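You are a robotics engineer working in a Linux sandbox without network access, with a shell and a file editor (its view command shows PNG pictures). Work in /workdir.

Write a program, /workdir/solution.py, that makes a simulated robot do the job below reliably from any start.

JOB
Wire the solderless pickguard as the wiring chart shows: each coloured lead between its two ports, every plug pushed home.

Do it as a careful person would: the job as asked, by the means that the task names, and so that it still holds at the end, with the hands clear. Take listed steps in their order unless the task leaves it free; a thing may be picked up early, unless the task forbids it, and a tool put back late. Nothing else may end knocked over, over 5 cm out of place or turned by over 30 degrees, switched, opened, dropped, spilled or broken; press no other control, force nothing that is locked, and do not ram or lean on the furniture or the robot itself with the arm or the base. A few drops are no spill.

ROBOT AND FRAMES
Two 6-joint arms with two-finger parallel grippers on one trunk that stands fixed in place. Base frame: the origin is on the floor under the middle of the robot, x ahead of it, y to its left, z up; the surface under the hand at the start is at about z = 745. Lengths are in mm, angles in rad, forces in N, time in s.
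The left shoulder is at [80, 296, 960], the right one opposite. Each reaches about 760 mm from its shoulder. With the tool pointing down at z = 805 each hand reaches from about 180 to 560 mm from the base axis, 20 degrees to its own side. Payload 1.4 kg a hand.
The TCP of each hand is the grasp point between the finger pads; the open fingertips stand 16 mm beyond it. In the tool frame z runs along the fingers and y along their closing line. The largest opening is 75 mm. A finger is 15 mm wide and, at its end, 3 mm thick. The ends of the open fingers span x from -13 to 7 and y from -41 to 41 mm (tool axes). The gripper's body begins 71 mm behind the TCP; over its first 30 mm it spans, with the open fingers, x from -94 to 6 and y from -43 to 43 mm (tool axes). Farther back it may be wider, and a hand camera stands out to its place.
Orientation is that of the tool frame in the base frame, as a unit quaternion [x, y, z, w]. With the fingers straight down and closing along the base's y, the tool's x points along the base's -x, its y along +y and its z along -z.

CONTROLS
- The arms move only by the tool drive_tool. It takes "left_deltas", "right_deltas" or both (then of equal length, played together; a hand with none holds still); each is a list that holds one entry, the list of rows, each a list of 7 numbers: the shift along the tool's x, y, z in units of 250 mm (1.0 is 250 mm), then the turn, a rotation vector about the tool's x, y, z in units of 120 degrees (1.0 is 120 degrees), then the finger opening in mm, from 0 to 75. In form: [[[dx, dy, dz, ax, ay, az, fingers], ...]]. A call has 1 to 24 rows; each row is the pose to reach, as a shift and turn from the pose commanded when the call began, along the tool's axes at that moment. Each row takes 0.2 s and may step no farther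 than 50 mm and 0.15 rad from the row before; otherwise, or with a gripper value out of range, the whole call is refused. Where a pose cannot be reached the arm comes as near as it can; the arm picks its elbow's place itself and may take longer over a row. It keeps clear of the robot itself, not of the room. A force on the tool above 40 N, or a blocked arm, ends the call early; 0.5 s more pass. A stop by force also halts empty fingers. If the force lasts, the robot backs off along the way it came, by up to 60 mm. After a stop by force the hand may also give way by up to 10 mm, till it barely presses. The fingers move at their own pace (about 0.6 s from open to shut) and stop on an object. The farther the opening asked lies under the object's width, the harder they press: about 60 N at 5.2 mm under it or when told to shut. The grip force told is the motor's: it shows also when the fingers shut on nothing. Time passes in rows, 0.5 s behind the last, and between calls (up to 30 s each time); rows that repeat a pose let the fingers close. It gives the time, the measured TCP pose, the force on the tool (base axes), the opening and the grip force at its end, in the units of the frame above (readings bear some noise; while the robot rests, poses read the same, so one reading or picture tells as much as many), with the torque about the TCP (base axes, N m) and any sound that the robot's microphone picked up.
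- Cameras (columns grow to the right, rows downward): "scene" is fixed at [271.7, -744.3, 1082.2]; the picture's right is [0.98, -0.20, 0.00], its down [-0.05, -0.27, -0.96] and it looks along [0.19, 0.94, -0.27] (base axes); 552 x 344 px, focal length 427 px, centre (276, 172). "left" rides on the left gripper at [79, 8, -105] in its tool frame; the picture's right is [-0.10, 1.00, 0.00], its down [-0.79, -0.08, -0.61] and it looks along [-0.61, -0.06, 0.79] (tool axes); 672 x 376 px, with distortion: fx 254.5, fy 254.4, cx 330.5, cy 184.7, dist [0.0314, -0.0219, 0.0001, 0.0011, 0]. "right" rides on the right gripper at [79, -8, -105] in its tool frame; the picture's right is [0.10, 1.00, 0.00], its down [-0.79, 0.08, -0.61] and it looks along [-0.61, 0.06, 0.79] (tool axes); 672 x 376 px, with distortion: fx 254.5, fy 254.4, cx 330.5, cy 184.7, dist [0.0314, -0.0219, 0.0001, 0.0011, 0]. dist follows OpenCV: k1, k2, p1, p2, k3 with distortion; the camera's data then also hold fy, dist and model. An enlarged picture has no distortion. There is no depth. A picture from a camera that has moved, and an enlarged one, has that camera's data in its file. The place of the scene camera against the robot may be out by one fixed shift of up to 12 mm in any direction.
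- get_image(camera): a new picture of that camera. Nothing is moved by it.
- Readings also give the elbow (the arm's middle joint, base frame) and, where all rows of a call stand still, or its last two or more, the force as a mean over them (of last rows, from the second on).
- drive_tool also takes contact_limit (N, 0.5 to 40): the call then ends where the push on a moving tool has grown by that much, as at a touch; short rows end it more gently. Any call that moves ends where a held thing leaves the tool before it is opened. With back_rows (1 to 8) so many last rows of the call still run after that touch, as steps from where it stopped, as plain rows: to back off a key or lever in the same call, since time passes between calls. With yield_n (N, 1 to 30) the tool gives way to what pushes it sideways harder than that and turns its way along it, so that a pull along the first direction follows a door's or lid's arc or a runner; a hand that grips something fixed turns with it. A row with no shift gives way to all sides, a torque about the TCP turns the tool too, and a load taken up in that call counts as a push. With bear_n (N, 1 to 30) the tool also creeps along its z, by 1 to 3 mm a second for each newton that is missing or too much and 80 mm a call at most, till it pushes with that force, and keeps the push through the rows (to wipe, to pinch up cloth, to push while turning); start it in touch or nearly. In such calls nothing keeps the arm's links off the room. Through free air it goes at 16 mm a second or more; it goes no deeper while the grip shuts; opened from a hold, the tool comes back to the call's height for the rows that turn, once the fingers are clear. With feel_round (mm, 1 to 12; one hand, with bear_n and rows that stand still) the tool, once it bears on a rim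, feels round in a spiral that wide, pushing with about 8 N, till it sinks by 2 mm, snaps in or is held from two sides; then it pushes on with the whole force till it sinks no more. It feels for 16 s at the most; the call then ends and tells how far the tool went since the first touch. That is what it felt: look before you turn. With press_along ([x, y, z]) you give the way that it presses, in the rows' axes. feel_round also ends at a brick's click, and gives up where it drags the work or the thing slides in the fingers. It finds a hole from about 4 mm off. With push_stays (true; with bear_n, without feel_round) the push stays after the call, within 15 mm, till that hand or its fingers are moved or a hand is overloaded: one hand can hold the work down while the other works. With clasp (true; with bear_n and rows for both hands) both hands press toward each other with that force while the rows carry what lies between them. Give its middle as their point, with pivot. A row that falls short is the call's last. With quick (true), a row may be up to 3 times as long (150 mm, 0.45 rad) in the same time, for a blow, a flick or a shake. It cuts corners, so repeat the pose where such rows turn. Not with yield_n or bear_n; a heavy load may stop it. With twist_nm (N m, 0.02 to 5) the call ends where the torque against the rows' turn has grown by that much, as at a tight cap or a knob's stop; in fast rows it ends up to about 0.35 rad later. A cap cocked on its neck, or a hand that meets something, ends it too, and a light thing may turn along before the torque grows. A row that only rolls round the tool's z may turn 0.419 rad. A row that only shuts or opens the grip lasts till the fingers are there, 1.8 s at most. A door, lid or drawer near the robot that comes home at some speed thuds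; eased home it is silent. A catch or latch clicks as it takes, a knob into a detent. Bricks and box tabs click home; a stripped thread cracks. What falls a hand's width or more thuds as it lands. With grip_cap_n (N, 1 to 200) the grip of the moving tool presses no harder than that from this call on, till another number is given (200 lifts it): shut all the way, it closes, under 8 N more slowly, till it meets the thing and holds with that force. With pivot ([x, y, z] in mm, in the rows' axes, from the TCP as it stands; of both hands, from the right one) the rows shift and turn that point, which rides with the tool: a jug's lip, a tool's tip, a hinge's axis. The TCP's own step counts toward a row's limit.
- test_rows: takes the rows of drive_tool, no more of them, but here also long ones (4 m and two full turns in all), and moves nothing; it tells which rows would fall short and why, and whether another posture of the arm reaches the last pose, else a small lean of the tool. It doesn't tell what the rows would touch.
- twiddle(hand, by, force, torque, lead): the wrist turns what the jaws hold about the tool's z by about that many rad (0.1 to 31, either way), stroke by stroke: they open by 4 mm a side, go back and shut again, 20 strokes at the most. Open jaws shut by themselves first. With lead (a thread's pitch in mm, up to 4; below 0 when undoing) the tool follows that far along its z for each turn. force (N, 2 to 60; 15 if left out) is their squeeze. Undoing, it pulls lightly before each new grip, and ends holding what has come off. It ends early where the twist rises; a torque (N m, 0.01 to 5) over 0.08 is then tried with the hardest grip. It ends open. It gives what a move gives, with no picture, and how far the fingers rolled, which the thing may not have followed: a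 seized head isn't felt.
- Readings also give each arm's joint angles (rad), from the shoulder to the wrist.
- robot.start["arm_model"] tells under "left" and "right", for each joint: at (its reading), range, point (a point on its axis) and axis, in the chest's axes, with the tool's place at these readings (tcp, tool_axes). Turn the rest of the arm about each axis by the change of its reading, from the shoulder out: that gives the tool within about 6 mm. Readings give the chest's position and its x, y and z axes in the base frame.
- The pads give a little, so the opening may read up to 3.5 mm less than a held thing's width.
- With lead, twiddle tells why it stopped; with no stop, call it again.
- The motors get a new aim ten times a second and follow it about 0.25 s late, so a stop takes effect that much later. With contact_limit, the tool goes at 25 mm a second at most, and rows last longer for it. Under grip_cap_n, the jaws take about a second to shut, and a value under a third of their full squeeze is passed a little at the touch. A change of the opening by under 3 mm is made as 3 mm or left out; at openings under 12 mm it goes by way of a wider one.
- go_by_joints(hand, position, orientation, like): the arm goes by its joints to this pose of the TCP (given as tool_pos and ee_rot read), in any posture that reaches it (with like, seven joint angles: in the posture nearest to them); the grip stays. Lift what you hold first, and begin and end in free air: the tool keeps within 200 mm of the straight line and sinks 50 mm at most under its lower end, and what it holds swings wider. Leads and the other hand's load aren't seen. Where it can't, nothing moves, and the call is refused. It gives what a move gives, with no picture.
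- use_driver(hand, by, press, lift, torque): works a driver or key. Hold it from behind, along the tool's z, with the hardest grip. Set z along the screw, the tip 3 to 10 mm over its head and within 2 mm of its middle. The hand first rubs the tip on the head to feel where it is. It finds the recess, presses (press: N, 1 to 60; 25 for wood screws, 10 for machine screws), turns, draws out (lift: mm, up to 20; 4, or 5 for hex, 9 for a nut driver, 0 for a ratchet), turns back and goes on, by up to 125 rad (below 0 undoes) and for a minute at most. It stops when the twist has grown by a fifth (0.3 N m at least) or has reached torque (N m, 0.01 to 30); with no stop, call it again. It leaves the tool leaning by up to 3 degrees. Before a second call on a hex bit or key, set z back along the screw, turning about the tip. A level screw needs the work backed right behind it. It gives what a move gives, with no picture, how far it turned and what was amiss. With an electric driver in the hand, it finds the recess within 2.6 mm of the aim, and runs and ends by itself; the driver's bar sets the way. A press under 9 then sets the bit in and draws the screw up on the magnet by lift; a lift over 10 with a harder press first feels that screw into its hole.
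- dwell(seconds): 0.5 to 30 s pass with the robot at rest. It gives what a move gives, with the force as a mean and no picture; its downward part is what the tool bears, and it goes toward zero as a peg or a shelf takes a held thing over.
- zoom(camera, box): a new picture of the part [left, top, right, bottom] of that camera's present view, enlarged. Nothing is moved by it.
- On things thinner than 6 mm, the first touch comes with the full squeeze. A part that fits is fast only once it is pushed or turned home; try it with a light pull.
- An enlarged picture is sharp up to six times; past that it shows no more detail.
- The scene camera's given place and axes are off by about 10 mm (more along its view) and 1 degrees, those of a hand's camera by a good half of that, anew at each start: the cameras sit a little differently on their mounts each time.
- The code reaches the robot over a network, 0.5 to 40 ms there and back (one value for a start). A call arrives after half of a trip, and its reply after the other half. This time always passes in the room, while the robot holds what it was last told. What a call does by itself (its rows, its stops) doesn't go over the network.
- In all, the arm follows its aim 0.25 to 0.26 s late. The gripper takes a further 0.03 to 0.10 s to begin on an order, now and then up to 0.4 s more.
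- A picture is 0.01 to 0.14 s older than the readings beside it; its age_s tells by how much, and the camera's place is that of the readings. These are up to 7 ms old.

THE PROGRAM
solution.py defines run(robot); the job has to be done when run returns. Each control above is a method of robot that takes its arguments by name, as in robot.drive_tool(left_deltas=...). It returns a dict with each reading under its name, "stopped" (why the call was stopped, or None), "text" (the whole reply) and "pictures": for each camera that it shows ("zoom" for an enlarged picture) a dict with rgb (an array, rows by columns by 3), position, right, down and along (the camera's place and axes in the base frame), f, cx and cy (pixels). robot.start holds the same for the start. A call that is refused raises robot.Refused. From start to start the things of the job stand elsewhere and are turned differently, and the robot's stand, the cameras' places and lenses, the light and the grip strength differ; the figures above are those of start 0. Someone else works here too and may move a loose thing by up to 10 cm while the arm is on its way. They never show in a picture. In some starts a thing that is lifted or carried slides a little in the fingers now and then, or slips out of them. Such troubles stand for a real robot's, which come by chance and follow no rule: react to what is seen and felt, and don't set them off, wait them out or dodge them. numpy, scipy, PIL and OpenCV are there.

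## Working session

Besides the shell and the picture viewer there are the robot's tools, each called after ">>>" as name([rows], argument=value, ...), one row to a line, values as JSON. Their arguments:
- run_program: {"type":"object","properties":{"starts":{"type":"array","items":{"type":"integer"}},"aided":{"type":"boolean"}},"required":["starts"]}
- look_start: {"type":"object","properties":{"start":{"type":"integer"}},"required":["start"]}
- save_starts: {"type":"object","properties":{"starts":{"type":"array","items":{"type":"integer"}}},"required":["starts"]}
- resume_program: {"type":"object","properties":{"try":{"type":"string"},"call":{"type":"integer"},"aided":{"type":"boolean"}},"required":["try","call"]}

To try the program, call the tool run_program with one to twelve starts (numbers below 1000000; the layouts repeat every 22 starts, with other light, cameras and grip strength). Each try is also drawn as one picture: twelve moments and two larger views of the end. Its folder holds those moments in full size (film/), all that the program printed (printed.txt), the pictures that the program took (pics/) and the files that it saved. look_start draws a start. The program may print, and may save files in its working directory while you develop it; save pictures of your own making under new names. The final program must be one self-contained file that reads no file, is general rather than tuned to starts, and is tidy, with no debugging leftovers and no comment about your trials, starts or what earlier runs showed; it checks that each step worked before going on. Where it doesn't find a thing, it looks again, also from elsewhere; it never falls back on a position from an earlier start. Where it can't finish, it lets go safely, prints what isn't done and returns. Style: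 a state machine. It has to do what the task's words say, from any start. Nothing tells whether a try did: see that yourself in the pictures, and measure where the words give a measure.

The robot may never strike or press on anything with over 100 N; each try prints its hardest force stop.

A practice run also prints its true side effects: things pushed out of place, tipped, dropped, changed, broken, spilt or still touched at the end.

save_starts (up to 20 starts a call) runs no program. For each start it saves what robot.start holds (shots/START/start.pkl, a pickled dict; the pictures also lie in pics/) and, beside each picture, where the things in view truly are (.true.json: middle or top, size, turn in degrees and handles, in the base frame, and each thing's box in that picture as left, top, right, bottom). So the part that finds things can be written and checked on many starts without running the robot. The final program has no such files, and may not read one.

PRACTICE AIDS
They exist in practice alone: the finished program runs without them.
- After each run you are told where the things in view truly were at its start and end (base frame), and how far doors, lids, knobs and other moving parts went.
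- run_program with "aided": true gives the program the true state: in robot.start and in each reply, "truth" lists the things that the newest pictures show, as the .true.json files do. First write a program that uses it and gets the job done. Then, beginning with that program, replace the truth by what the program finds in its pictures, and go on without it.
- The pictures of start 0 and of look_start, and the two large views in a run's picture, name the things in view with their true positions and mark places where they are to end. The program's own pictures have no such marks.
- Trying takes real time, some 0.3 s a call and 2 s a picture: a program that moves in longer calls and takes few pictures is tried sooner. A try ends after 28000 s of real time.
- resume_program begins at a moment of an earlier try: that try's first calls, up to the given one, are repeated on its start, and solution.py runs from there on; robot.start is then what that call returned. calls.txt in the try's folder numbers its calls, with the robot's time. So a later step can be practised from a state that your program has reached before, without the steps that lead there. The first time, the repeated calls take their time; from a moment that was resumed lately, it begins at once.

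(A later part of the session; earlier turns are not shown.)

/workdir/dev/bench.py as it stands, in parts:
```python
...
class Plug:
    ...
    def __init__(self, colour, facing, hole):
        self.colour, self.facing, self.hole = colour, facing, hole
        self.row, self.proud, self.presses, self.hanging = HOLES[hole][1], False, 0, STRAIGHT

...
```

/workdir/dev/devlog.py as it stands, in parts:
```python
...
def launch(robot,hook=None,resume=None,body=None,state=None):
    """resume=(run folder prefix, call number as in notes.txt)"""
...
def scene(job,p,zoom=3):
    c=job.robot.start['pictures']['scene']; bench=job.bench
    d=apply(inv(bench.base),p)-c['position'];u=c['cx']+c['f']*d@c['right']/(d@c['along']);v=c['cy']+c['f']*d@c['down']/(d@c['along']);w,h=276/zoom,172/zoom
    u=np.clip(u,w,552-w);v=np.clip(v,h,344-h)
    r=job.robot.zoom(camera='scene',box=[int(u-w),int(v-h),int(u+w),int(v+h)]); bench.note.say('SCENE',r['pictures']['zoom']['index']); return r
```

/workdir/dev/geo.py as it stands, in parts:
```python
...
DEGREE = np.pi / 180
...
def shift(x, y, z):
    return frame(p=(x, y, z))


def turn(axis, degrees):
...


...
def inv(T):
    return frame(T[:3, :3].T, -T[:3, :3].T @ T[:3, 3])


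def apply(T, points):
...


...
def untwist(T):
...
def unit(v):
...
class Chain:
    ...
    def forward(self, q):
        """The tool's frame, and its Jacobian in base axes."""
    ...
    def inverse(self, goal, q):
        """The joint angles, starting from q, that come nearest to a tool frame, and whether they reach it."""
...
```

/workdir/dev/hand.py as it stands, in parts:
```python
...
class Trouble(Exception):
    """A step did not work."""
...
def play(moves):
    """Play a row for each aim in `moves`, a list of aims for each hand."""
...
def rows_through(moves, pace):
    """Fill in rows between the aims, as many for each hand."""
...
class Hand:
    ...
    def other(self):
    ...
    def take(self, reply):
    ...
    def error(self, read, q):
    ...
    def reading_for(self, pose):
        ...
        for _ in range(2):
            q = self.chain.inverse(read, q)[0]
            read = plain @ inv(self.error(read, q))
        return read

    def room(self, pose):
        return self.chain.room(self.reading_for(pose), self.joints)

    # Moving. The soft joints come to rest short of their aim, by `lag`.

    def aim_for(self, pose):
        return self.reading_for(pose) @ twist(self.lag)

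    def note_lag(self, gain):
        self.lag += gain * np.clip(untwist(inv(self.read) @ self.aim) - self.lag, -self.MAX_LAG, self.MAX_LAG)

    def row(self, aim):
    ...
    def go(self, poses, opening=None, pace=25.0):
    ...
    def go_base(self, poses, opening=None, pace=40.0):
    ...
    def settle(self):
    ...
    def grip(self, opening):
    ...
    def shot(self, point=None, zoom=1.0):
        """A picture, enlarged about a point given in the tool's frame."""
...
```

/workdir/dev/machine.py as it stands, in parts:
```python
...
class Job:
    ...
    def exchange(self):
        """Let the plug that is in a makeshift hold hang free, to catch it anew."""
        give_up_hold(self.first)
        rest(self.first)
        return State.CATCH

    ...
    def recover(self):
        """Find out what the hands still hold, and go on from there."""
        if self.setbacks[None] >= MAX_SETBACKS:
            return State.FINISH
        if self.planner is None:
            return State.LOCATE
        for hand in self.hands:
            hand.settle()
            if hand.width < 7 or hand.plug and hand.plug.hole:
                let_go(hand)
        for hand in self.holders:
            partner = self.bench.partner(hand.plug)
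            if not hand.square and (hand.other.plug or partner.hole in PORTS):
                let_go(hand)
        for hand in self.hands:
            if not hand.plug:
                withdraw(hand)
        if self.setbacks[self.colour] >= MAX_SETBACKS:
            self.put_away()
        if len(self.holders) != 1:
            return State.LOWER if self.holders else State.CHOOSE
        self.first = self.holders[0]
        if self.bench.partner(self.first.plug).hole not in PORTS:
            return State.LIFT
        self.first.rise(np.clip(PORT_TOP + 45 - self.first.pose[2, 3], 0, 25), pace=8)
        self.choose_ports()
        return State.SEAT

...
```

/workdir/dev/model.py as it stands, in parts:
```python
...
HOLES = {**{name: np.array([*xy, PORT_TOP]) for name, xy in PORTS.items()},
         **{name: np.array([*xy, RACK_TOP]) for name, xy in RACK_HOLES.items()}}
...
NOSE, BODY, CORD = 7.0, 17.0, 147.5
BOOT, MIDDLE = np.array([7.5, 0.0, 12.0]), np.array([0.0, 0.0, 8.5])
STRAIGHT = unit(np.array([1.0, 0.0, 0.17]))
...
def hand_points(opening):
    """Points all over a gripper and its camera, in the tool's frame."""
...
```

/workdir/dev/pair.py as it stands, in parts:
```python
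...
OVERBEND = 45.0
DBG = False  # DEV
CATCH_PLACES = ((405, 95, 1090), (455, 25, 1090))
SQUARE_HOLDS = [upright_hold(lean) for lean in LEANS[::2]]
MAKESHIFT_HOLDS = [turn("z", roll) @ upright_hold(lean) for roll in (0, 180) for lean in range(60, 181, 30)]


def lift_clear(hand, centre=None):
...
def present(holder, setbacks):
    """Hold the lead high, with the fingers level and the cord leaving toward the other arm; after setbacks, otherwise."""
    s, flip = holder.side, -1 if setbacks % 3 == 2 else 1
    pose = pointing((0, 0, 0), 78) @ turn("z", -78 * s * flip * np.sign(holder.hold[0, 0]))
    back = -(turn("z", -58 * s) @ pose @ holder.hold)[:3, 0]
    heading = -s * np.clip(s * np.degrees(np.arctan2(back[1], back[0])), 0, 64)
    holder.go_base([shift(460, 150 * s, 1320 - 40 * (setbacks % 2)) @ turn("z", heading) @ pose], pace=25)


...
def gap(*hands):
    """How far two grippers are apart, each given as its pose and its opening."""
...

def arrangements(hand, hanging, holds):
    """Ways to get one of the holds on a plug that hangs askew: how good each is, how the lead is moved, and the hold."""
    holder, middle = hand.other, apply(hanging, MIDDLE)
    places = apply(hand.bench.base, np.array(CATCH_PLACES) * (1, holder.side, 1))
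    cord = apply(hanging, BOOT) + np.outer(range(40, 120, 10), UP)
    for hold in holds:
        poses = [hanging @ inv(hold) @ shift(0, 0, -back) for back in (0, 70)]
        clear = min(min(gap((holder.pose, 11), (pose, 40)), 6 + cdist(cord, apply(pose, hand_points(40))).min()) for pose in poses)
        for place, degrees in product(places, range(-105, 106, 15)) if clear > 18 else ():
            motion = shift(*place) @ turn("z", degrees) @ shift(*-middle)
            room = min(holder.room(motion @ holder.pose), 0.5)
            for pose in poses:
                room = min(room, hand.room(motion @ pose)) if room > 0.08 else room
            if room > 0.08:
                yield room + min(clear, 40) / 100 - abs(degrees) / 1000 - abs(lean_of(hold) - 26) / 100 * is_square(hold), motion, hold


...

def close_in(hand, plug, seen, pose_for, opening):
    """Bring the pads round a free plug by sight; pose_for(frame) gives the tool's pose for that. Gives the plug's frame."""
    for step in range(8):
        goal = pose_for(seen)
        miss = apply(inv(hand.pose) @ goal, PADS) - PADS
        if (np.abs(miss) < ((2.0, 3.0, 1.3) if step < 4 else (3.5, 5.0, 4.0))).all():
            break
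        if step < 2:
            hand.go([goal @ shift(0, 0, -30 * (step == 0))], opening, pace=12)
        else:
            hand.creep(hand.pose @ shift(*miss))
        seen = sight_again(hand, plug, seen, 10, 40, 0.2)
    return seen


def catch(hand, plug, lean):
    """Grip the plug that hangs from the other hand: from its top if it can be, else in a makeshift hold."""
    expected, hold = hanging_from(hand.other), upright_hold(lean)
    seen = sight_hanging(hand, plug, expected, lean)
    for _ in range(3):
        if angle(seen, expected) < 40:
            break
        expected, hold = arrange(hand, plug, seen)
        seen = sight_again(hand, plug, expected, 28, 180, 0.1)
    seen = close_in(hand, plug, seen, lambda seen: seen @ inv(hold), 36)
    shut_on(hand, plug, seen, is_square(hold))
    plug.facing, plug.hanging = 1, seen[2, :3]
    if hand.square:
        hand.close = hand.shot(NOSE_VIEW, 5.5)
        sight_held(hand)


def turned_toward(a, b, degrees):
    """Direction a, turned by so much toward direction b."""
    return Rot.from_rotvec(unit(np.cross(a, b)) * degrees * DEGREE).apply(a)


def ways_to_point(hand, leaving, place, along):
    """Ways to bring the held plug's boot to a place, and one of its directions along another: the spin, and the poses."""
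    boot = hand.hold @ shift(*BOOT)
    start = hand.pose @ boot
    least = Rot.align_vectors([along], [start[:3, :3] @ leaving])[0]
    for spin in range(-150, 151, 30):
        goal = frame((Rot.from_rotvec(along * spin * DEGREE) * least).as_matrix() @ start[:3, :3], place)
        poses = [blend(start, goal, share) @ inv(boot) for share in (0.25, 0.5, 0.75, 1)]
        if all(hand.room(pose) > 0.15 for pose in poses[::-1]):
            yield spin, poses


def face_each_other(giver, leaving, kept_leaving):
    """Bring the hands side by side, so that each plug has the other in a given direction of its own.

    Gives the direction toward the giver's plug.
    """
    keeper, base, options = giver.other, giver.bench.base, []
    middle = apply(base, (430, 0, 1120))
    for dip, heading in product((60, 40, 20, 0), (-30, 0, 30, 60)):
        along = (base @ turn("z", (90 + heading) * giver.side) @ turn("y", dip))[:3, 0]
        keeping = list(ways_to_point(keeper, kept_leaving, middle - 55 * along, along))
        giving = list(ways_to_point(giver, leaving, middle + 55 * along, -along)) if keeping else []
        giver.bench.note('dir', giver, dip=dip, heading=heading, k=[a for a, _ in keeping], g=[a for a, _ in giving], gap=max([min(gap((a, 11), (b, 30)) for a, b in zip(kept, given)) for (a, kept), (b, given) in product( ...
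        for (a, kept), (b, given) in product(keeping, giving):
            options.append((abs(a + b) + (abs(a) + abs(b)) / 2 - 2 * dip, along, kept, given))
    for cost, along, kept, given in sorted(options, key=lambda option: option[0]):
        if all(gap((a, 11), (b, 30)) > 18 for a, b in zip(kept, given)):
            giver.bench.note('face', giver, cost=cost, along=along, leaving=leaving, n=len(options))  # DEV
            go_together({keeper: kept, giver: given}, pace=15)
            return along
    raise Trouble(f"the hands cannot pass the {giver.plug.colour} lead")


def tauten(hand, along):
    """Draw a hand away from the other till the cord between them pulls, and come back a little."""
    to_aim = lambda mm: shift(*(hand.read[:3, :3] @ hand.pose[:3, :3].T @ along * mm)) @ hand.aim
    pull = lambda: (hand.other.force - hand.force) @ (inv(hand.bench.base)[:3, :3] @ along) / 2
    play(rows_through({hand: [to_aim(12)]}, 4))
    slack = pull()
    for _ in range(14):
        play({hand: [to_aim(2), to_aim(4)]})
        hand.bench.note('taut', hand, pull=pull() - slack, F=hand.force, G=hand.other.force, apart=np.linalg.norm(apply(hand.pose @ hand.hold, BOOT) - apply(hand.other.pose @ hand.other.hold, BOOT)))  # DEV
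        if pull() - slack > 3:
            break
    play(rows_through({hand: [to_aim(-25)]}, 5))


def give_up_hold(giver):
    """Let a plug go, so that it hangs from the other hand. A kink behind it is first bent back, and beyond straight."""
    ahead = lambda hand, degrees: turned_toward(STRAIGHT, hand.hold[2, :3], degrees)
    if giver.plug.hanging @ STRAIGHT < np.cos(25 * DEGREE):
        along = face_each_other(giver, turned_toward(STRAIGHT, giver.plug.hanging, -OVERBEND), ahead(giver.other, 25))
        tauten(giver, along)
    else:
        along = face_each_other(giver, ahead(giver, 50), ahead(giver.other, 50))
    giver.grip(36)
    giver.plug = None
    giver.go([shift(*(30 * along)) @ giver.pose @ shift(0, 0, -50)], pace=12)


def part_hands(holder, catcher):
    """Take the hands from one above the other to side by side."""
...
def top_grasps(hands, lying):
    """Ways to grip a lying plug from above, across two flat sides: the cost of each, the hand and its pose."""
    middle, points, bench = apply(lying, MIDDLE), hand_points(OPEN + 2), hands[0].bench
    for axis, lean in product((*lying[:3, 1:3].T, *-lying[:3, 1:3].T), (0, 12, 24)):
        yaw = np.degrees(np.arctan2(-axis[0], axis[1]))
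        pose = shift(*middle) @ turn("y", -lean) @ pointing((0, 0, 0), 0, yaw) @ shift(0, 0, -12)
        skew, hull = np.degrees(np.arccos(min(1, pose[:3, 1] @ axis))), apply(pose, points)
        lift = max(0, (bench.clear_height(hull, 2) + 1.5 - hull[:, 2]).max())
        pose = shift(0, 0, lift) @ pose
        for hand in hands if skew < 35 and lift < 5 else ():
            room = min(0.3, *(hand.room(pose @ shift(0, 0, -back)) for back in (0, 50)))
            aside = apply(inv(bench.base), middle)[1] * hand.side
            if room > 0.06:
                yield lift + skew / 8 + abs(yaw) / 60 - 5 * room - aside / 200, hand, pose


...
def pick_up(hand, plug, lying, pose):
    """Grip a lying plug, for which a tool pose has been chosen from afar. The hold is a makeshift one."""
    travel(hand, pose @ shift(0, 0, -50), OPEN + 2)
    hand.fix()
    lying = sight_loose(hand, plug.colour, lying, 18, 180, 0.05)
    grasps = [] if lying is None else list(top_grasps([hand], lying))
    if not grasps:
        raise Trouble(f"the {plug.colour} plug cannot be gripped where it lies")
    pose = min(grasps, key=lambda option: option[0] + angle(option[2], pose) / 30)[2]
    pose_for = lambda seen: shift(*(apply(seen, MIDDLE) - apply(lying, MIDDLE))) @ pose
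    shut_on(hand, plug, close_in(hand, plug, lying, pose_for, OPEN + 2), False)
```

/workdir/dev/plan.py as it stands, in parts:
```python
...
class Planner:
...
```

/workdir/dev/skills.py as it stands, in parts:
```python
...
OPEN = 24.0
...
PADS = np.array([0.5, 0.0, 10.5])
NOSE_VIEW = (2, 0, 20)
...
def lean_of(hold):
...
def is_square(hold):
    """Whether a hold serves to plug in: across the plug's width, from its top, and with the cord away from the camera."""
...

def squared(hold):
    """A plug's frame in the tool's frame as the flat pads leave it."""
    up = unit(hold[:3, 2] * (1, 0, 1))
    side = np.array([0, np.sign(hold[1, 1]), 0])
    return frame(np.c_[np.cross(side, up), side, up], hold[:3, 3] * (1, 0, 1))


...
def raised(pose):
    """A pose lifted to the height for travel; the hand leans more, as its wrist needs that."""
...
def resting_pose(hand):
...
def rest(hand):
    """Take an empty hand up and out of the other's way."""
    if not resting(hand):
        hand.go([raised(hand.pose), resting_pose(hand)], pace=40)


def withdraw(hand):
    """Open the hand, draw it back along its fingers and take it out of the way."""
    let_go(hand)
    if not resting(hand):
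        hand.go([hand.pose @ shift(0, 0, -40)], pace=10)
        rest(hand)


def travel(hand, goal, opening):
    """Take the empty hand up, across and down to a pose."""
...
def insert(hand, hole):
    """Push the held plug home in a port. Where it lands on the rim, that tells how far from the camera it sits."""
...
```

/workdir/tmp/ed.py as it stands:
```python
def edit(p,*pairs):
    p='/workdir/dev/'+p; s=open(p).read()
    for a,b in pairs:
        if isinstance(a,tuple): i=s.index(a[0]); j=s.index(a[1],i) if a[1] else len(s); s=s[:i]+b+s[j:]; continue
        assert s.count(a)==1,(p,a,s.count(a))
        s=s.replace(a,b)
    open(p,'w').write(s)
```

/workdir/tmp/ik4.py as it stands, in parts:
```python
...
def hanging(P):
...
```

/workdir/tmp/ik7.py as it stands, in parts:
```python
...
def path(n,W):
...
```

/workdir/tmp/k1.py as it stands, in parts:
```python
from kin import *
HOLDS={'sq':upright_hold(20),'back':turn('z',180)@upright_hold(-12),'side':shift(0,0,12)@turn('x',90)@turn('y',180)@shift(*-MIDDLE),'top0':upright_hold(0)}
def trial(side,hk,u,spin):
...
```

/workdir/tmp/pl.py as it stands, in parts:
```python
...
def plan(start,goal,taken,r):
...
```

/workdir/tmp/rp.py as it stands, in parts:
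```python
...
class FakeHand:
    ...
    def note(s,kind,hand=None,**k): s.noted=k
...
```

```bash
cd /workdir/tmp; cat > k2.py <<'EOF'
from k1 import *
import traceback
old=handmod.play
def pl(moves):
    try: old(moves)
    except OutOfReach as e:
        for h,a in moves.items(): print('   short',h.name,e.row,len(a),h.joints,h.read[:3,3],a[-1][:3,3],[f.name+':'+str(f.lineno) for f in traceback.extract_stack()[-5:-1]])
        raise
handmod.play=pl
trial(0,'sq',(.2,.95,0),0)
trial(0,'sq',(1,0,.17),180)
EOF
python k2.py; cat /workdir/runs/030_start6/printed.txt | head -20
```

```text
   short left 6 8 [ 0.26 -0.38  1.82  0.4   0.9  -1.53] [ 411.43  136.5  1232.93] [ 404.49  134.57 1220.49] ['catch:154', 'catch:125', 'arrange:96', 'go_together:69']
   short right 6 8 [ 0.86  0.06  2.71 -1.54  1.63 -0.02] [ 341.75   13.15 1053.26] [ 331.13    7.35 1043.32] ['catch:154', 'catch:125', 'arrange:96', 'go_together:69']
   short left 0 1 [ 0.27 -0.41  1.9   0.36  0.91 -1.53] [ 404.49  134.57 1220.49] [ 404.49  134.57 1220.49] ['catch:154', 'catch:125', 'arrange:96', 'go_together:69']
   short right 0 1 [ 0.88  0.1   2.78 -1.54  1.64 -0.03] [ 332.04    8.45 1014.18] [ 331.13    7.35 1043.32] ['catch:154', 'catch:125', 'arrange:96', 'go_together:69']
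   short left 0 2 [ 0.27 -0.41  1.9   0.36  0.91 -1.53] [ 404.49  134.57 1220.49] [ 404.49  134.57 1220.49] ['catch:154', 'catch:125', 'arrange:96', 'go_together:69']
   short right 0 2 [ 0.88  0.1   2.78 -1.54  1.64 -0.03] [ 332.04    8.45 1014.18] [ 331.13    7.35 1043.32] ['catch:154', 'catch:125', 'arrange:96', 'go_together:69']
   short left 0 2 [ 0.27 -0.41  1.9   0.36  0.91 -1.53] [ 404.49  134.57 1220.49] [ 404.49  134.57 1220.49] ['catch:154', 'catch:125', 'arrange:96', 'go_together:69']
   short right 0 2 [ 0.88  0.1   2.78 -1.54  1.64 -0.03] [ 332.04    8.45 1014.18] [ 331.13    7.35 1043.32] ['catch:154', 'catch:125', 'arrange:96', 'go_together:69']
   short left 0 2 [ 0.27 -0.41  1.9   0.36  0.91 -1.53] [ 404.49  134.57 1220.49] [ 404.49  134.57 1220.49] ['catch:154', 'catch:125', 'arrange:96', 'go_together:69']
   short right 0 2 [ 0.88  0.1   2.78 -1.54  1.64 -0.03] [ 332.04    8.45 1014.18] [ 331.13    7.35 1043.32] ['catch:154', 'catch:125', 'arrange:96', 'go_together:69']
l sq (0.2, 0.95, 0) 0 FAIL the right hand cannot reach where it is to go gap 140 far 0  1s 
      arrange lean=28.0 flip=0.0 score=0.72 motion=[-55.51 -15.43 -99.51   0.     0.     0.  ]
   short left 6 7 [ 0.24 -0.42  1.87  0.4   0.88 -1.54] [ 402.12  143.26 1226.92] [ 402.12  143.26 1226.92] ['catch:154', 'catch:125', 'arrange:96', 'go_together:69']
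   short right 6 7 [ 0.91  0.08  2.75 -1.54  1.67 -0.04] [ 329.8    17.39 1032.12] [ 328.75   16.05 1049.75] ['catch:154', 'catch:125', 'arrange:96', 'go_together:69']
   short left 0 1 [ 0.24 -0.42  1.87  0.4   0.88 -1.54] [ 402.12  143.26 1226.92] [ 402.12  143.26 1226.92] ['catch:154', 'catch:125', 'arrange:96', 'go_together:69']
   short right 0 1 [ 0.91  0.08  2.75 -1.54  1.67 -0.04] [ 329.8    17.39 1032.12] [ 328.75   16.05 1049.75] ['catch:154', 'catch:125', 'arrange:96', 'go_together:69']
   short left 0 1 [ 0.24 -0.42  1.87  0.4   0.88 -1.54] [ 402.12  143.26 1226.92] [ 402.12  143.26 1226.92] ['catch:154', 'catch:125', 'arrange:96', 'go_together:69']
   short right 0 1 [ 0.91  0.08  2.75 -1.54  1.67 -0.04] [ 329.8    17.39 1032.12] [ 328.75   16.05 1049.75] ['catch:154', 'catch:125', 'arrange:96', 'go_together:69']
   short left 0 1 [ 0.24 -0.42  1.87  0.4   0.88 -1.54] [ 402.12  143.26 1226.92] [ 402.12  143.26 1226.92] ['catch:154', 'catch:125', 'arrange:96', 'go_together:69']
   short right 0 1 [ 0.91  0.08  2.75 -1.54  1.67 -0.04] [ 329.8    17.39 1032.12] [ 328.75   16.05 1049.75] ['catch:154', 'catch:125', 'arrange:96', 'go_together:69']
   short left 0 1 [ 0.24 -0.42  1.87  0.4   0.88 -1.54] [ 402.12  143.26 1226.92] [ 402.12  143.26 1226.92] ['catch:154', 'catch:125', 'arrange:96', 'go_together:69']
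   short right 0 1 [ 0.91  0.08  2.75 -1.54  1.67 -0.04] [ 329.8    17.39 1032.12] [ 328.75   16.05 1049.75] ['catch:154', 'catch:125', 'arrange:96', 'go_together:69']
l sq (1, 0, 0.17) 180 FAIL the right hand cannot reach where it is to go gap 140 far 0  6s 
      arrange lean=-180.0 flip=1.0 score=0.9 motion=[-57.88  -6.74 -93.08   0.     0.     0.  ]
CATCH: the white plug is lost from sight
the red plug is not in rack -80 +319
CATCH: the red plug hangs out of reach
CATCH: the red plug hangs out of reach
CATCH: the red plug hangs out of reach
CATCH: the red plug hangs out of reach
CATCH: the red plug hangs out of reach
CATCH: the red plug hangs out of reach
```

```bash
cd /workdir; cat > tmp/e1.py <<'EOF'
import sys; sys.path.insert(0,'/workdir/tmp')
from ed import edit
edit('hand.py',('''    # Moving. The soft''','''    def swing(self, start, goal):
        """Poses from a start to a goal along which all joints turn evenly, so that none is asked beyond its end."""
        ends = [self.chain.inverse(self.reading_for(pose), self.joints)[0] for pose in (start, goal)]
        reads = [(self.chain.forward(q)[0], q) for q in np.linspace(*ends, 6)]
        return [self.bench.base @ read @ self.error(read, q) for read, q in reads]

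    # Moving. The soft'''))
edit('skills.py',('hand.go([raised(hand.pose), resting_pose(hand)], pace=40)','hand.go(hand.swing(raised(hand.pose), resting_pose(hand)), pace=40)'),
('''def squared(hold):''','''def width_in(hold):
    """How wide a plug is between the pads."""
    return np.abs(hold[1, :3]) @ (10, 12, NOSE + BODY)


def squared(hold):'''))
edit('pair.py',
(('def arrangements(hand, hanging, holds):','def close_in('),
'''def turned_toward(a, b, degrees):
    """Direction a, turned by so much toward direction b."""
    return Rot.from_rotvec(unit(np.cross(a, b)) * degrees * DEGREE).apply(a)


def overbent(hanging):
    """The direction in which to draw a plug's cord to undo a kink behind it; None if it hangs straight enough."""
    return turned_toward(STRAIGHT, hanging, -OVERBEND) if hanging @ STRAIGHT < np.cos(25 * DEGREE) else None


def arrangements(hand, hanging, holds):
    """Ways to get one of the holds on a plug that hangs askew: how good each is, how the lead is moved, and the hold."""
    holder, middle, up = hand.other, apply(hanging, MIDDLE), hanging[2, :3]
    places = apply(hand.bench.base, np.array(CATCH_PLACES) * (1, holder.side, 1))
    for hold in holds:
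        opening, poses = width_in(hold) + 24, [hanging @ inv(hold) @ shift(0, 0, -back) for back in (0, 70)]
        ways = [up] if is_square(hold) or overbent(up) is None else [up, overbent(up)]
        cord = apply(hold, np.vstack([BOOT + np.outer(range(40, 120, 10), way) for way in ways]))
        clear = min(6 + cdist(cord, hand_points(opening)).min(), *(gap((holder.pose, 12), (pose, opening)) for pose in poses))
        for place, degrees in product(places, range(-105, 106, 15)) if clear > 18 else ():
            motion = shift(*place) @ turn("z", degrees) @ shift(*-middle)
            room = min(holder.room(motion @ holder.pose), 0.5)
            for pose in poses:
                room = min(room, hand.room(motion @ pose)) if room > 0.08 else room
            if room > 0.08:
                yield room + min(clear, 40) / 100 - abs(degrees) / 1000 - is_square(hold) * abs(lean_of(hold) - 26) / 100, motion, hold


def arrange(hand, plug, hanging):
    """Turn the lead and bring the free hand before a plug that hangs askew. Gives the plug's frame, and the hold to take."""
    options = list(arrangements(hand, hanging, SQUARE_HOLDS)) or list(arrangements(hand, hanging, MAKESHIFT_HOLDS))
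    if not options:
        raise Trouble(f"the {plug.colour} plug hangs out of reach")
    _, motion, hold = max(options, key=lambda option: option[0])
    hand.bench.note('arrange', hand, u=hanging[2, :3], tool=hold[2, :3], pads=hold[1, :3], score=_, at=apply(inv(hand.bench.base) @ motion @ hanging, MIDDLE), turn=untwist(motion)[5] / DEGREE)  # DEV
    holder, goal = hand.other, motion @ hanging @ inv(hold) @ shift(0, 0, -70)
    rest(hand)
    holder.go([motion @ holder.pose], pace=20)
    hand.go([*hand.swing(hand.pose, goal @ shift(0, 0, -30)), goal], width_in(hold) + 24, pace=35)
    return motion @ hanging, hold


'''),
(('def turned_toward(a, b, degrees):\n    """Direction a, turned by so much toward direction b."""\n    return Rot.from_rotvec(unit(np.cross(a, b)) * degrees * DEGREE).apply(a)\n\n\ndef ways_to_point','def ways_to_point(hand, leaving'),''),
('''    if giver.plug.hanging @ STRAIGHT < np.cos(25 * DEGREE):
        along = face_each_other(giver, turned_toward(STRAIGHT, giver.plug.hanging, -OVERBEND), ahead(giver.other, 25))
        tauten(giver, along)
    else:
        along = face_each_other(giver, ahead(giver, 50), ahead(giver.other, 50))
    giver.grip(36)
''','''    if overbent(giver.plug.hanging) is None:
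        along = face_each_other(giver, ahead(giver, 50), ahead(giver.other, 50))
    else:
        along = face_each_other(giver, overbent(giver.plug.hanging), ahead(giver.other, 25))
        tauten(giver, along)
    giver.grip(giver.width + 30)
'''),
('lambda seen: seen @ inv(hold), 36)','lambda seen: seen @ inv(hold), width_in(hold) + 24)'),
('CATCH_PLACES = ((405, 95, 1090), (455, 25, 1090))','CATCH_PLACES = ((405, 95, 1090), (455, 25, 1090), (470, 110, 1180), (480, 20, 1170))'),
('''for lean in range(60, 181, 30)]
''','''for lean in range(60, 181, 30)]
MAKESHIFT_HOLDS += [shift(*PADS) @ turn("z", roll) @ turn("x", side) @ shift(0, 0, -5) for roll in (0, 180) for side in (90, -90)]
'''))
EOF
python tmp/e1.py; grep -n "def " dev/pair.py; cd tmp; sed -i "s/'side':shift(0,0,12)@turn('x',90)@turn('y',180)/'side':shift(0,0,12)@turn('z',180)@turn('x',90)/" k1.py; timeout 550 python k1.py
```

```text
16:def lift_clear(hand, centre=None):
32:def present(holder, setbacks):
41:def hanging_from(holder):
48:def sight_hanging(hand, plug, usual, lean):
59:def sight_again(hand, plug, expected, reach, spread, trust):
66:def gap(*hands):
71:def turned_toward(a, b, degrees):
76:def overbent(hanging):
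81:def arrangements(hand, hanging, holds):
99:def arrange(hand, plug, hanging):
113:def close_in(hand, plug, seen, pose_for, opening):
128:def catch(hand, plug, lean):
145:def ways_to_point(hand, leaving, place, along):
157:def face_each_other(giver, leaving, kept_leaving):
179:def tauten(hand, along):
193:def give_up_hold(giver):
206:def part_hands(holder, catcher):
213:def bring_down(first, hole):
229:def lay_down(hand):
245:def top_grasps(hands, lying):
261:def loose_plugs(hand, colour):
268:def pick_up(hand, plug, lying, pose):
l back (1, 0, 0.17) 0 ok gap 37 far 131  4s 
      face cost=0.0 along=[0.5  0.87 0.  ] leaving=[ 0.76  0.   -0.65] n=45.0
r back (1, 0, 0.17) 0 ok gap 37 far 131  4s 
      face cost=0.0 along=[ 0.5  -0.87  0.  ] leaving=[ 0.76  0.   -0.65] n=45.0
l back (0.6, 0.7, 0.4) 0 FAIL the right hand cannot reach where it is to go gap 39 far 127  5s 
      arrange tool=[ 0.47  0.   -0.88] pads=[0. 1. 0.] score=0.71 at=[ 405.   95. 1090.] turn=0.0 
      face cost=-20.0 along=[ 0.38  0.66 -0.64] leaving=[ 0.76  0.   -0.65] n=50.0
r top0 (0.7, 0, -0.7) 0 FAIL the hands cannot pass the red lead gap 86 far 0  16s 
      arrange tool=[ 0. -1.  0.] pads=[ 0. -0. -1.] score=0.33 at=[ 455.  -25. 1090.] turn=45.0
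r sq (0.7, 0, -0.7) 30 ok gap 55 far 131  17s 
      arrange tool=[ 0. -1.  0.] pads=[ 0. -0. -1.] score=0.5 at=[ 405.  -95. 1090.] turn=15.0 
      face cost=-90.0 along=[ 0.    0.5  -0.87] leaving=[0.58 0.   0.82] n=34.0
l sq (0.2, 0.95, 0) 0 ok gap 53 far 128  3s 
      arrange tool=[ 0.47  0.   -0.88] pads=[0. 1. 0.] score=0.73 at=[ 405.   95. 1090.] turn=0.0
l sq (0.2, -0.95, 0) 0 ok gap 52 far 128  3s 
      arrange tool=[ 0.47  0.   -0.88] pads=[0. 1. 0.] score=0.73 at=[ 405.   95. 1090.] turn=0.0
l side (1, 0, 0.17) 90 ok gap 62 far 130  7s 
      arrange tool=[ 0.34  0.   -0.94] pads=[0. 1. 0.] score=0.42 at=[ 405.   95. 1090.] turn=-45.0 
      face cost=-40.0 along=[ 0.47  0.81 -0.34] leaving=[0.63 0.77 0.11] n=45.0
r side (0.5, 0.5, -0.7) 90 ok gap 71 far 110  17s 
      arrange tool=[0.87 0.   0.5 ] pads=[ 0. -1. -0.] score=0.7 at=[ 405.  -95. 1090.] turn=30.0 
      face cost=45.0 along=[-0.87  0.5   0.  ] leaving=[ 0.6  -0.39  0.7 ] n=20.0
l sq (1, 0, 0.17) 180 ok gap 77 far 127  19s 
      arrange tool=[0. 0. 1.] pads=[ 0. -1.  0.] score=0.9 at=[ 405.   95. 1090.] turn=0.0 
      face cost=-40.0 along=[ 0.   -0.94 -0.34] leaving=[ 0.51 -0.    0.86] n=31.0
l sq (0, 0, -1) 0 FAIL the red plug hangs out of reach gap 140 far 0  7s
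l sq (0.1, 0, 1) 0 ok gap 71 far 126  16s 
      arrange tool=[1. 0. 0.] pads=[0. 1. 0.] score=0.9 at=[ 405.   95. 1090.] turn=0.0 
      face cost=60.0 along=[ 0.5  -0.87  0.  ] leaving=[ 0.82 -0.   -0.58] n=24.0
```

```bash
cd /workdir/tmp; cat > k2.py <<'EOF'
from k1 import *
pair.DBG=True
trial(1,'top0',(.7,0,-.7),0)
EOF
python k2.py
```

```text
r top0 (0.7, 0, -0.7) 0 FAIL the hands cannot pass the red lead gap 86 far 0  17s 
      arrange tool=[ 0. -1.  0.] pads=[ 0. -0. -1.] score=0.33 at=[ 455.  -25. 1090.] turn=45.0 
      dir dip=60.0 heading=-30.0 k=[] g=[] gap=0.0 
      dir dip=60.0 heading=0.0 k=[] g=[] gap=0.0 
      dir dip=60.0 heading=30.0 k=[] g=[] gap=0.0 
      dir dip=60.0 heading=60.0 k=[] g=[] gap=0.0 
      dir dip=40.0 heading=-30.0 k=[30.] g=[-30.   0.  30.] gap=6.92 
      dir dip=40.0 heading=0.0 k=[30.] g=[-30.   0.  30.] gap=6.27 
      dir dip=40.0 heading=30.0 k=[] g=[] gap=0.0 
      dir dip=40.0 heading=60.0 k=[] g=[] gap=0.0 
      dir dip=20.0 heading=-30.0 k=[0.] g=[-30.   0.] gap=6.09 
      dir dip=20.0 heading=0.0 k=[ 0. 30.] g=[-30.   0.] gap=6.74 
      dir dip=20.0 heading=30.0 k=[ 0. 30.] g=[-30.   0.] gap=5.63 
      dir dip=20.0 heading=60.0 k=[-30.] g=[] gap=0.0 
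      dir dip=0.0 heading=-30.0 k=[0.] g=[-30.   0.] gap=2.14 
      dir dip=0.0 heading=0.0 k=[-30.   0.  30.] g=[-30.   0.] gap=6.06 
      dir dip=0.0 heading=30.0 k=[-30.   0.  30.] g=[] gap=0.0 
      dir dip=0.0 heading=60.0 k=[0.] g=[] gap=0.0
```

```bash
cd /workdir; cat > tmp/e1.py <<'EOF'
import sys; sys.path.insert(0,'/workdir/tmp')
from ed import edit
edit('pair.py',
(('def give_up_hold(','    giver.grip('),'''def eased(hand, direction, limit):
    """A direction of the held plug, turned by up to `limit` degrees away from the gripper's body."""
    ahead = hand.hold[2, :3]
    return turned_toward(direction, ahead, np.clip(np.degrees(np.arccos(direction @ ahead)) - 45, 0, limit))


def give_up_hold(giver):
    """Let a plug go, so that it hangs from the other hand. A kink behind it is first bent back, and beyond straight."""
    against = overbent(giver.plug.hanging)
    if against is None:
        along = face_each_other(giver, eased(giver, STRAIGHT, 50), eased(giver.other, STRAIGHT, 50))
    else:
        along = face_each_other(giver, eased(giver, against, 25), eased(giver.other, STRAIGHT, 30))
        tauten(giver, along)
'''),
('middle - 55 * along','middle - 62 * along'),('middle + 55 * along','middle + 62 * along'),
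('''    holder.go_base([shift(460, 150 * s, 1320 - 40 * (setbacks % 2)) @ turn("z", heading) @ pose], pace=25)
''','''    pose = holder.bench.base @ shift(460, 150 * s, 1320 - 40 * (setbacks % 2)) @ turn("z", heading) @ pose
    holder.go(holder.swing(holder.pose, pose))
'''),
('    play(rows_through({hand: [to_aim(12)]}, 4))\n','    hand.settle()\n'),
)
EOF
python tmp/e1.py; cd tmp; python k2.py; timeout 500 python k1.py | grep -v "^   "
```

```text
r top0 (0.7, 0, -0.7) 0 ok gap 35 far 126  17s 
      arrange tool=[ 0. -1.  0.] pads=[ 0. -0. -1.] score=0.33 at=[ 455.  -25. 1090.] turn=45.0 
      dir dip=60.0 heading=-30.0 k=[] g=[] gap=0.0 
      dir dip=60.0 heading=0.0 k=[] g=[] gap=0.0 
      dir dip=60.0 heading=30.0 k=[] g=[] gap=0.0 
      dir dip=60.0 heading=60.0 k=[] g=[] gap=0.0 
      dir dip=40.0 heading=-30.0 k=[30.] g=[-30.   0.] gap=35.06 
      dir dip=40.0 heading=0.0 k=[30.] g=[-60. -30.   0.] gap=61.02 
      dir dip=40.0 heading=30.0 k=[] g=[] gap=0.0 
      dir dip=40.0 heading=60.0 k=[] g=[] gap=0.0 
      dir dip=20.0 heading=-30.0 k=[0.] g=[-60. -30.   0.] gap=65.09 
      dir dip=20.0 heading=0.0 k=[ 0. 30.] g=[-60. -30.   0.] gap=63.83 
      dir dip=20.0 heading=30.0 k=[30.] g=[-90. -60. -30.   0.] gap=64.88 
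      dir dip=20.0 heading=60.0 k=[-30.] g=[-120.  -90.  -60.  -30.] gap=85.03 
      dir dip=0.0 heading=-30.0 k=[ 0. 30.] g=[-30.   0.] gap=22.25 
      dir dip=0.0 heading=0.0 k=[-30.   0.  30.] g=[-60. -30.   0.] gap=60.02 
      dir dip=0.0 heading=30.0 k=[-30.   0.  30.] g=[-60. -30.   0.] gap=58.63 
      dir dip=0.0 heading=60.0 k=[] g=[] gap=0.0 
      face cost=-50.0 along=[ 0.38  0.66 -0.64] leaving=[ 0.52 -0.42  0.74] n=44.0
l back (1, 0, 0.17) 0 ok gap 36 far 131  4s 
r back (1, 0, 0.17) 0 ok gap 36 far 131  4s 
l back (0.6, 0.7, 0.4) 0 ok gap 45 far 126  6s 
r top0 (0.7, 0, -0.7) 0 ok gap 35 far 126  16s 
r sq (0.7, 0, -0.7) 30 ok gap 58 far 129  17s 
l sq (0.2, 0.95, 0) 0 ok gap 53 far 128  3s 
l sq (0.2, -0.95, 0) 0 ok gap 52 far 128  3s 
l side (1, 0, 0.17) 90 ok gap 39 far 132  7s 
r side (0.5, 0.5, -0.7) 90 FAIL the left hand cannot reach where it is to go gap 76 far 124  18s 
l sq (1, 0, 0.17) 180 ok gap 77 far 130  20s 
l sq (0, 0, -1) 0 FAIL the red plug hangs out of reach gap 140 far 0  7s
l sq (0.1, 0, 1) 0 FAIL the right hand cannot reach where it is to go gap 71 far 126  17s 
```

```bash
cd /workdir; cat > tmp/e1.py <<'EOF'
import sys; sys.path.insert(0,'/workdir/tmp')
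from ed import edit
edit('pair.py',
(('def give_up_hold(','def part_hands('),'''def give_up_hold(giver):
    """Let a plug go, so that it hangs from the other hand. A kink behind it is first bent back, and beyond straight."""
    against = overbent(giver.plug.hanging)
    if against is None:
        face_each_other(giver, eased(giver, STRAIGHT, 50), eased(giver.other, STRAIGHT, 50))
    else:
        tauten(giver, face_each_other(giver, eased(giver, against, 25), eased(giver.other, STRAIGHT, 30)))
    giver.grip(giver.width + 30)
    withdraw(giver)


'''),
("""    lift = max(0""","""    lift = max(0"""),
('''    middle, points, bench = apply(lying, MIDDLE), hand_points(OPEN + 2), hands[0].bench
''','''    middle, bench = apply(lying, MIDDLE), hands[0].bench
'''),
('''        skew, hull = np.degrees(np.arccos(min(1, pose[:3, 1] @ axis))), apply(pose, points)
''','''        skew = np.degrees(np.arccos(min(1, pose[:3, 1] @ axis)))
        hull = apply(pose, hand_points(opening_for(pose, lying)))
'''),
('''def top_grasps(''','''def opening_for(pose, lying):
    return min(width_in(inv(pose) @ lying) + 13, 44)


def top_grasps('''),
('travel(hand, pose @ shift(0, 0, -50), OPEN + 2)','travel(hand, pose @ shift(0, 0, -50), opening_for(pose, lying))'),
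('pose_for, OPEN + 2), False)','pose_for, opening_for(pose, lying)), False)'),
)
edit('skills.py',('hand.go([hand.pose @ shift(0, 0, -40)], pace=10)','hand.go(hand.swing(hand.pose, hand.pose @ shift(0, 0, -40)), pace=10)'))
edit('machine.py',('''        give_up_hold(self.first)
        rest(self.first)
''','''        give_up_hold(self.first)
'''))
EOF
python tmp/e1.py; cd tmp; timeout 500 python k1.py | grep -v "^   "; cat /workdir/runs/031_start26/notes.txt | grep "=====\|TROUBLE" | sed -n 1,60p | cut -c1-120
```

```text
l back (1, 0, 0.17) 0 ok gap 36 far 131  4s 
r back (1, 0, 0.17) 0 ok gap 36 far 131  5s 
l back (0.6, 0.7, 0.4) 0 ok gap 45 far 126  6s 
r top0 (0.7, 0, -0.7) 0 ok gap 35 far 126  17s 
r sq (0.7, 0, -0.7) 30 ok gap 58 far 129  18s 
l sq (0.2, 0.95, 0) 0 ok gap 53 far 128  3s 
l sq (0.2, -0.95, 0) 0 ok gap 52 far 128  3s 
l side (1, 0, 0.17) 90 ok gap 39 far 132  8s 
r side (0.5, 0.5, -0.7) 90 ok gap 76 far 124  18s 
l sq (1, 0, 0.17) 180 ok gap 77 far 130  20s 
l sq (0, 0, -1) 0 FAIL the red plug hangs out of reach gap 140 far 0  7s
l sq (0.1, 0, 1) 0 ok gap 71 far 126  17s 
0 t0.0 ===== CALIBRATE None [] real 0 cpu 0
3 t1.4 ===== LOCATE None [] real 4 cpu 0
6 t3.4 ===== SURVEY None [] real 9 cpu 1
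9 t5.7 ===== CHOOSE None [] real 15 cpu 2
9 t5.7 ===== TAKE black ['SELECTOR M', 'BRIDGE'] real 15 cpu 2
21 t17.8 ===== LIFT black ['SELECTOR M', 'BRIDGE'] real 39 cpu 3
23 t23.7 ===== CATCH black ['SELECTOR M', 'BRIDGE'] real 50 cpu 3
35 t47.1 ===== LOWER black ['SELECTOR M', 'BRIDGE'] real 101 cpu 9
40 t51.7 ===== SEAT black ['SELECTOR M', 'BRIDGE'] real 117 cpu 10
56 t71.2 ===== SEAT black ['SELECTOR M', 'BRIDGE'] real 163 cpu 10
74 t94.2 ===== CHOOSE black ['SELECTOR M', 'BRIDGE'] real 215 cpu 11
74 t94.2 ===== WALK black ['SELECTOR M', 'BRIDGE'] real 215 cpu 11
92 t113.6 ===== SEAT black ['SELECTOR M', 'BATTERY'] real 249 cpu 13
110 t139.4 ===== CHOOSE black ['SELECTOR M', 'BATTERY'] real 306 cpu 14
110 t139.4 ===== WALK black ['SELECTOR M', 'BATTERY'] real 306 cpu 14
125 t152.2 ===== SEAT black ['SELECTOR M', 'JACK 9V'] real 331 cpu 15
144 t180.1 ===== CHOOSE black ['SELECTOR M', 'JACK 9V'] real 396 cpu 16
144 t180.1 ===== TAKE orange ['SELECTOR M', 'BRIDGE'] real 396 cpu 16
155 t188.8 ===== LIFT orange ['SELECTOR M', 'BRIDGE'] real 414 cpu 17
157 t194.5 ===== CATCH orange ['SELECTOR M', 'BRIDGE'] real 425 cpu 17
169 t216.6 ===== LOWER orange ['SELECTOR M', 'BRIDGE'] real 476 cpu 22
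174 t221.5 ===== SEAT orange ['SELECTOR M', 'BRIDGE'] real 494 cpu 23
189 t239.4 ===== SEAT orange ['SELECTOR M', 'BRIDGE'] real 537 cpu 23
207 t262.6 ===== CHOOSE orange ['SELECTOR M', 'BRIDGE'] real 581 cpu 24
207 t262.6 ===== WALK orange ['SELECTOR M', 'BRIDGE'] real 581 cpu 24
219 t275.4 ===== SEAT orange ['SELECTOR M', 'TREBLE OUT'] real 612 cpu 25
245 t310.9 ===== CHOOSE orange ['SELECTOR M', 'TREBLE OUT'] real 702 cpu 27
245 t310.9 ===== WALK orange ['SELECTOR M', 'TREBLE OUT'] real 702 cpu 27
260 t324.0 ===== SEAT orange ['SELECTOR M', 'BASS'] real 742 cpu 28
283 t358.1 ===== CHOOSE orange ['SELECTOR M', 'BASS'] real 844 cpu 30
283 t358.1 ===== PRESS orange ['SELECTOR M', 'BASS'] real 844 cpu 30
289 t359.9 ===== CHOOSE orange ['SELECTOR M', 'BASS'] real 854 cpu 30
289 t359.9 ===== TAKE orange ['SELECTOR M', 'BRIDGE'] real 854 cpu 30
304 t372.8 ===== LIFT orange ['SELECTOR M', 'BRIDGE'] real 890 cpu 32
306 t377.1 ===== CATCH orange ['SELECTOR M', 'BRIDGE'] real 901 cpu 32
309 t385.0 !!!!! TROUBLE the orange plug hangs out of reach
310 t385.0 ===== RECOVER orange ['SELECTOR M', 'BRIDGE'] real 935 cpu 37
315 t398.4 ===== LIFT orange ['SELECTOR M', 'BRIDGE'] real 952 cpu 37
315 t398.4 ===== CATCH orange ['SELECTOR M', 'BRIDGE'] real 952 cpu 37
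318 t403.0 !!!!! TROUBLE the orange plug hangs out of reach
319 t403.0 ===== RECOVER orange ['SELECTOR M', 'BRIDGE'] real 981 cpu 43
324 t417.9 ===== LIFT orange ['SELECTOR M', 'BRIDGE'] real 997 cpu 43
324 t417.9 ===== CATCH orange ['SELECTOR M', 'BRIDGE'] real 997 cpu 43
330 t431.9 !!!!! TROUBLE the orange plug hangs out of reach
331 t431.9 ===== RECOVER orange ['SELECTOR M', 'BRIDGE'] real 1038 cpu 52
336 t446.5 ===== LIFT orange ['SELECTOR M', 'BRIDGE'] real 1049 cpu 52
336 t446.5 ===== CATCH orange ['SELECTOR M', 'BRIDGE'] real 1049 cpu 52
340 t456.6 !!!!! TROUBLE the orange plug hangs out of reach
341 t456.6 ===== RECOVER orange ['SELECTOR M', 'BRIDGE'] real 1081 cpu 55
346 t468.5 ===== LIFT orange ['SELECTOR M', 'BRIDGE'] real 1097 cpu 55
346 t468.5 ===== CATCH orange ['SELECTOR M', 'BRIDGE'] real 1097 cpu 55
349 t472.9 !!!!! TROUBLE the orange plug hangs out of reach
350 t472.9 ===== RECOVER orange ['SELECTOR M', 'BRIDGE'] real 1116 cpu 58
355 t484.9 ===== LIFT orange ['SELECTOR M', 'BRIDGE'] real 1133 cpu 58
355 t484.9 ===== CATCH orange ['SELECTOR M', 'BRIDGE'] real 1133 cpu 58
361 t499.2 !!!!! TROUBLE the orange plug hangs out of reach
362 t499.2 ===== RECOVER orange ['SELECTOR M', 'BRIDGE'] real 1179 cpu 67
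367 t513.5 ===== LIFT orange ['SELECTOR M', 'BRIDGE'] real 1190 cpu 67
367 t513.5 ===== CATCH orange ['SELECTOR M', 'BRIDGE'] real 1190 cpu 67
371 t523.7 !!!!! TROUBLE the orange plug hangs out of reach
```

```bash
cd /workdir; cat > tmp/e1.py <<'EOF'
import sys; sys.path.insert(0,'/workdir/tmp')
from ed import edit
edit('machine.py',('''        give_up_hold(self.first)
''','''        plug = self.first.plug
        give_up_hold(self.first)
        plug.releases += 1
        if plug.releases > 2:
            raise Trouble(f"the {plug.colour} plug is still not caught squarely")
'''))
edit('bench.py',('self.row, self.proud, self.presses, self.hanging = HOLES[hole][1], False, 0, STRAIGHT','self.row, self.hanging = HOLES[hole][1], STRAIGHT\n        self.proud, self.presses, self.releases = False, 0, 0'))
edit('pair.py',('''    giver.grip(giver.width + 30)
''','''    giver.bench.note('release', giver, pics=[giver.other.shot((0, 0, 60), 1.5).picture['index']])  # DEV
    giver.grip(giver.width + 30)
'''),('''    play(rows_through({hand: [to_aim(-25)]}, 5))
''','''    hand.bench.note('tight', hand, pics=[hand.other.shot((0, 0, 60), 1.5).picture['index'], hand.shot(NOSE_VIEW, 2.5).picture['index']])  # DEV
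    play(rows_through({hand: [to_aim(-25)]}, 5))
'''))
EOF
python tmp/e1.py; cat > solution.py <<'EOF'
import sys; sys.path.insert(0,'/workdir/dev')
from devlog import *
import plan
plan.Planner.order=lambda s: ['purple'] if s.to_base[0,3]<395 else ['red']
def hook(kind,job,state):
    if kind=='trouble':
        scene(job,(0,0,200),1.0)
        if sum(job.setbacks.values())>=4: raise StopIteration
def run(robot): launch(robot,hook)
EOF
```

```text
(no output)
```

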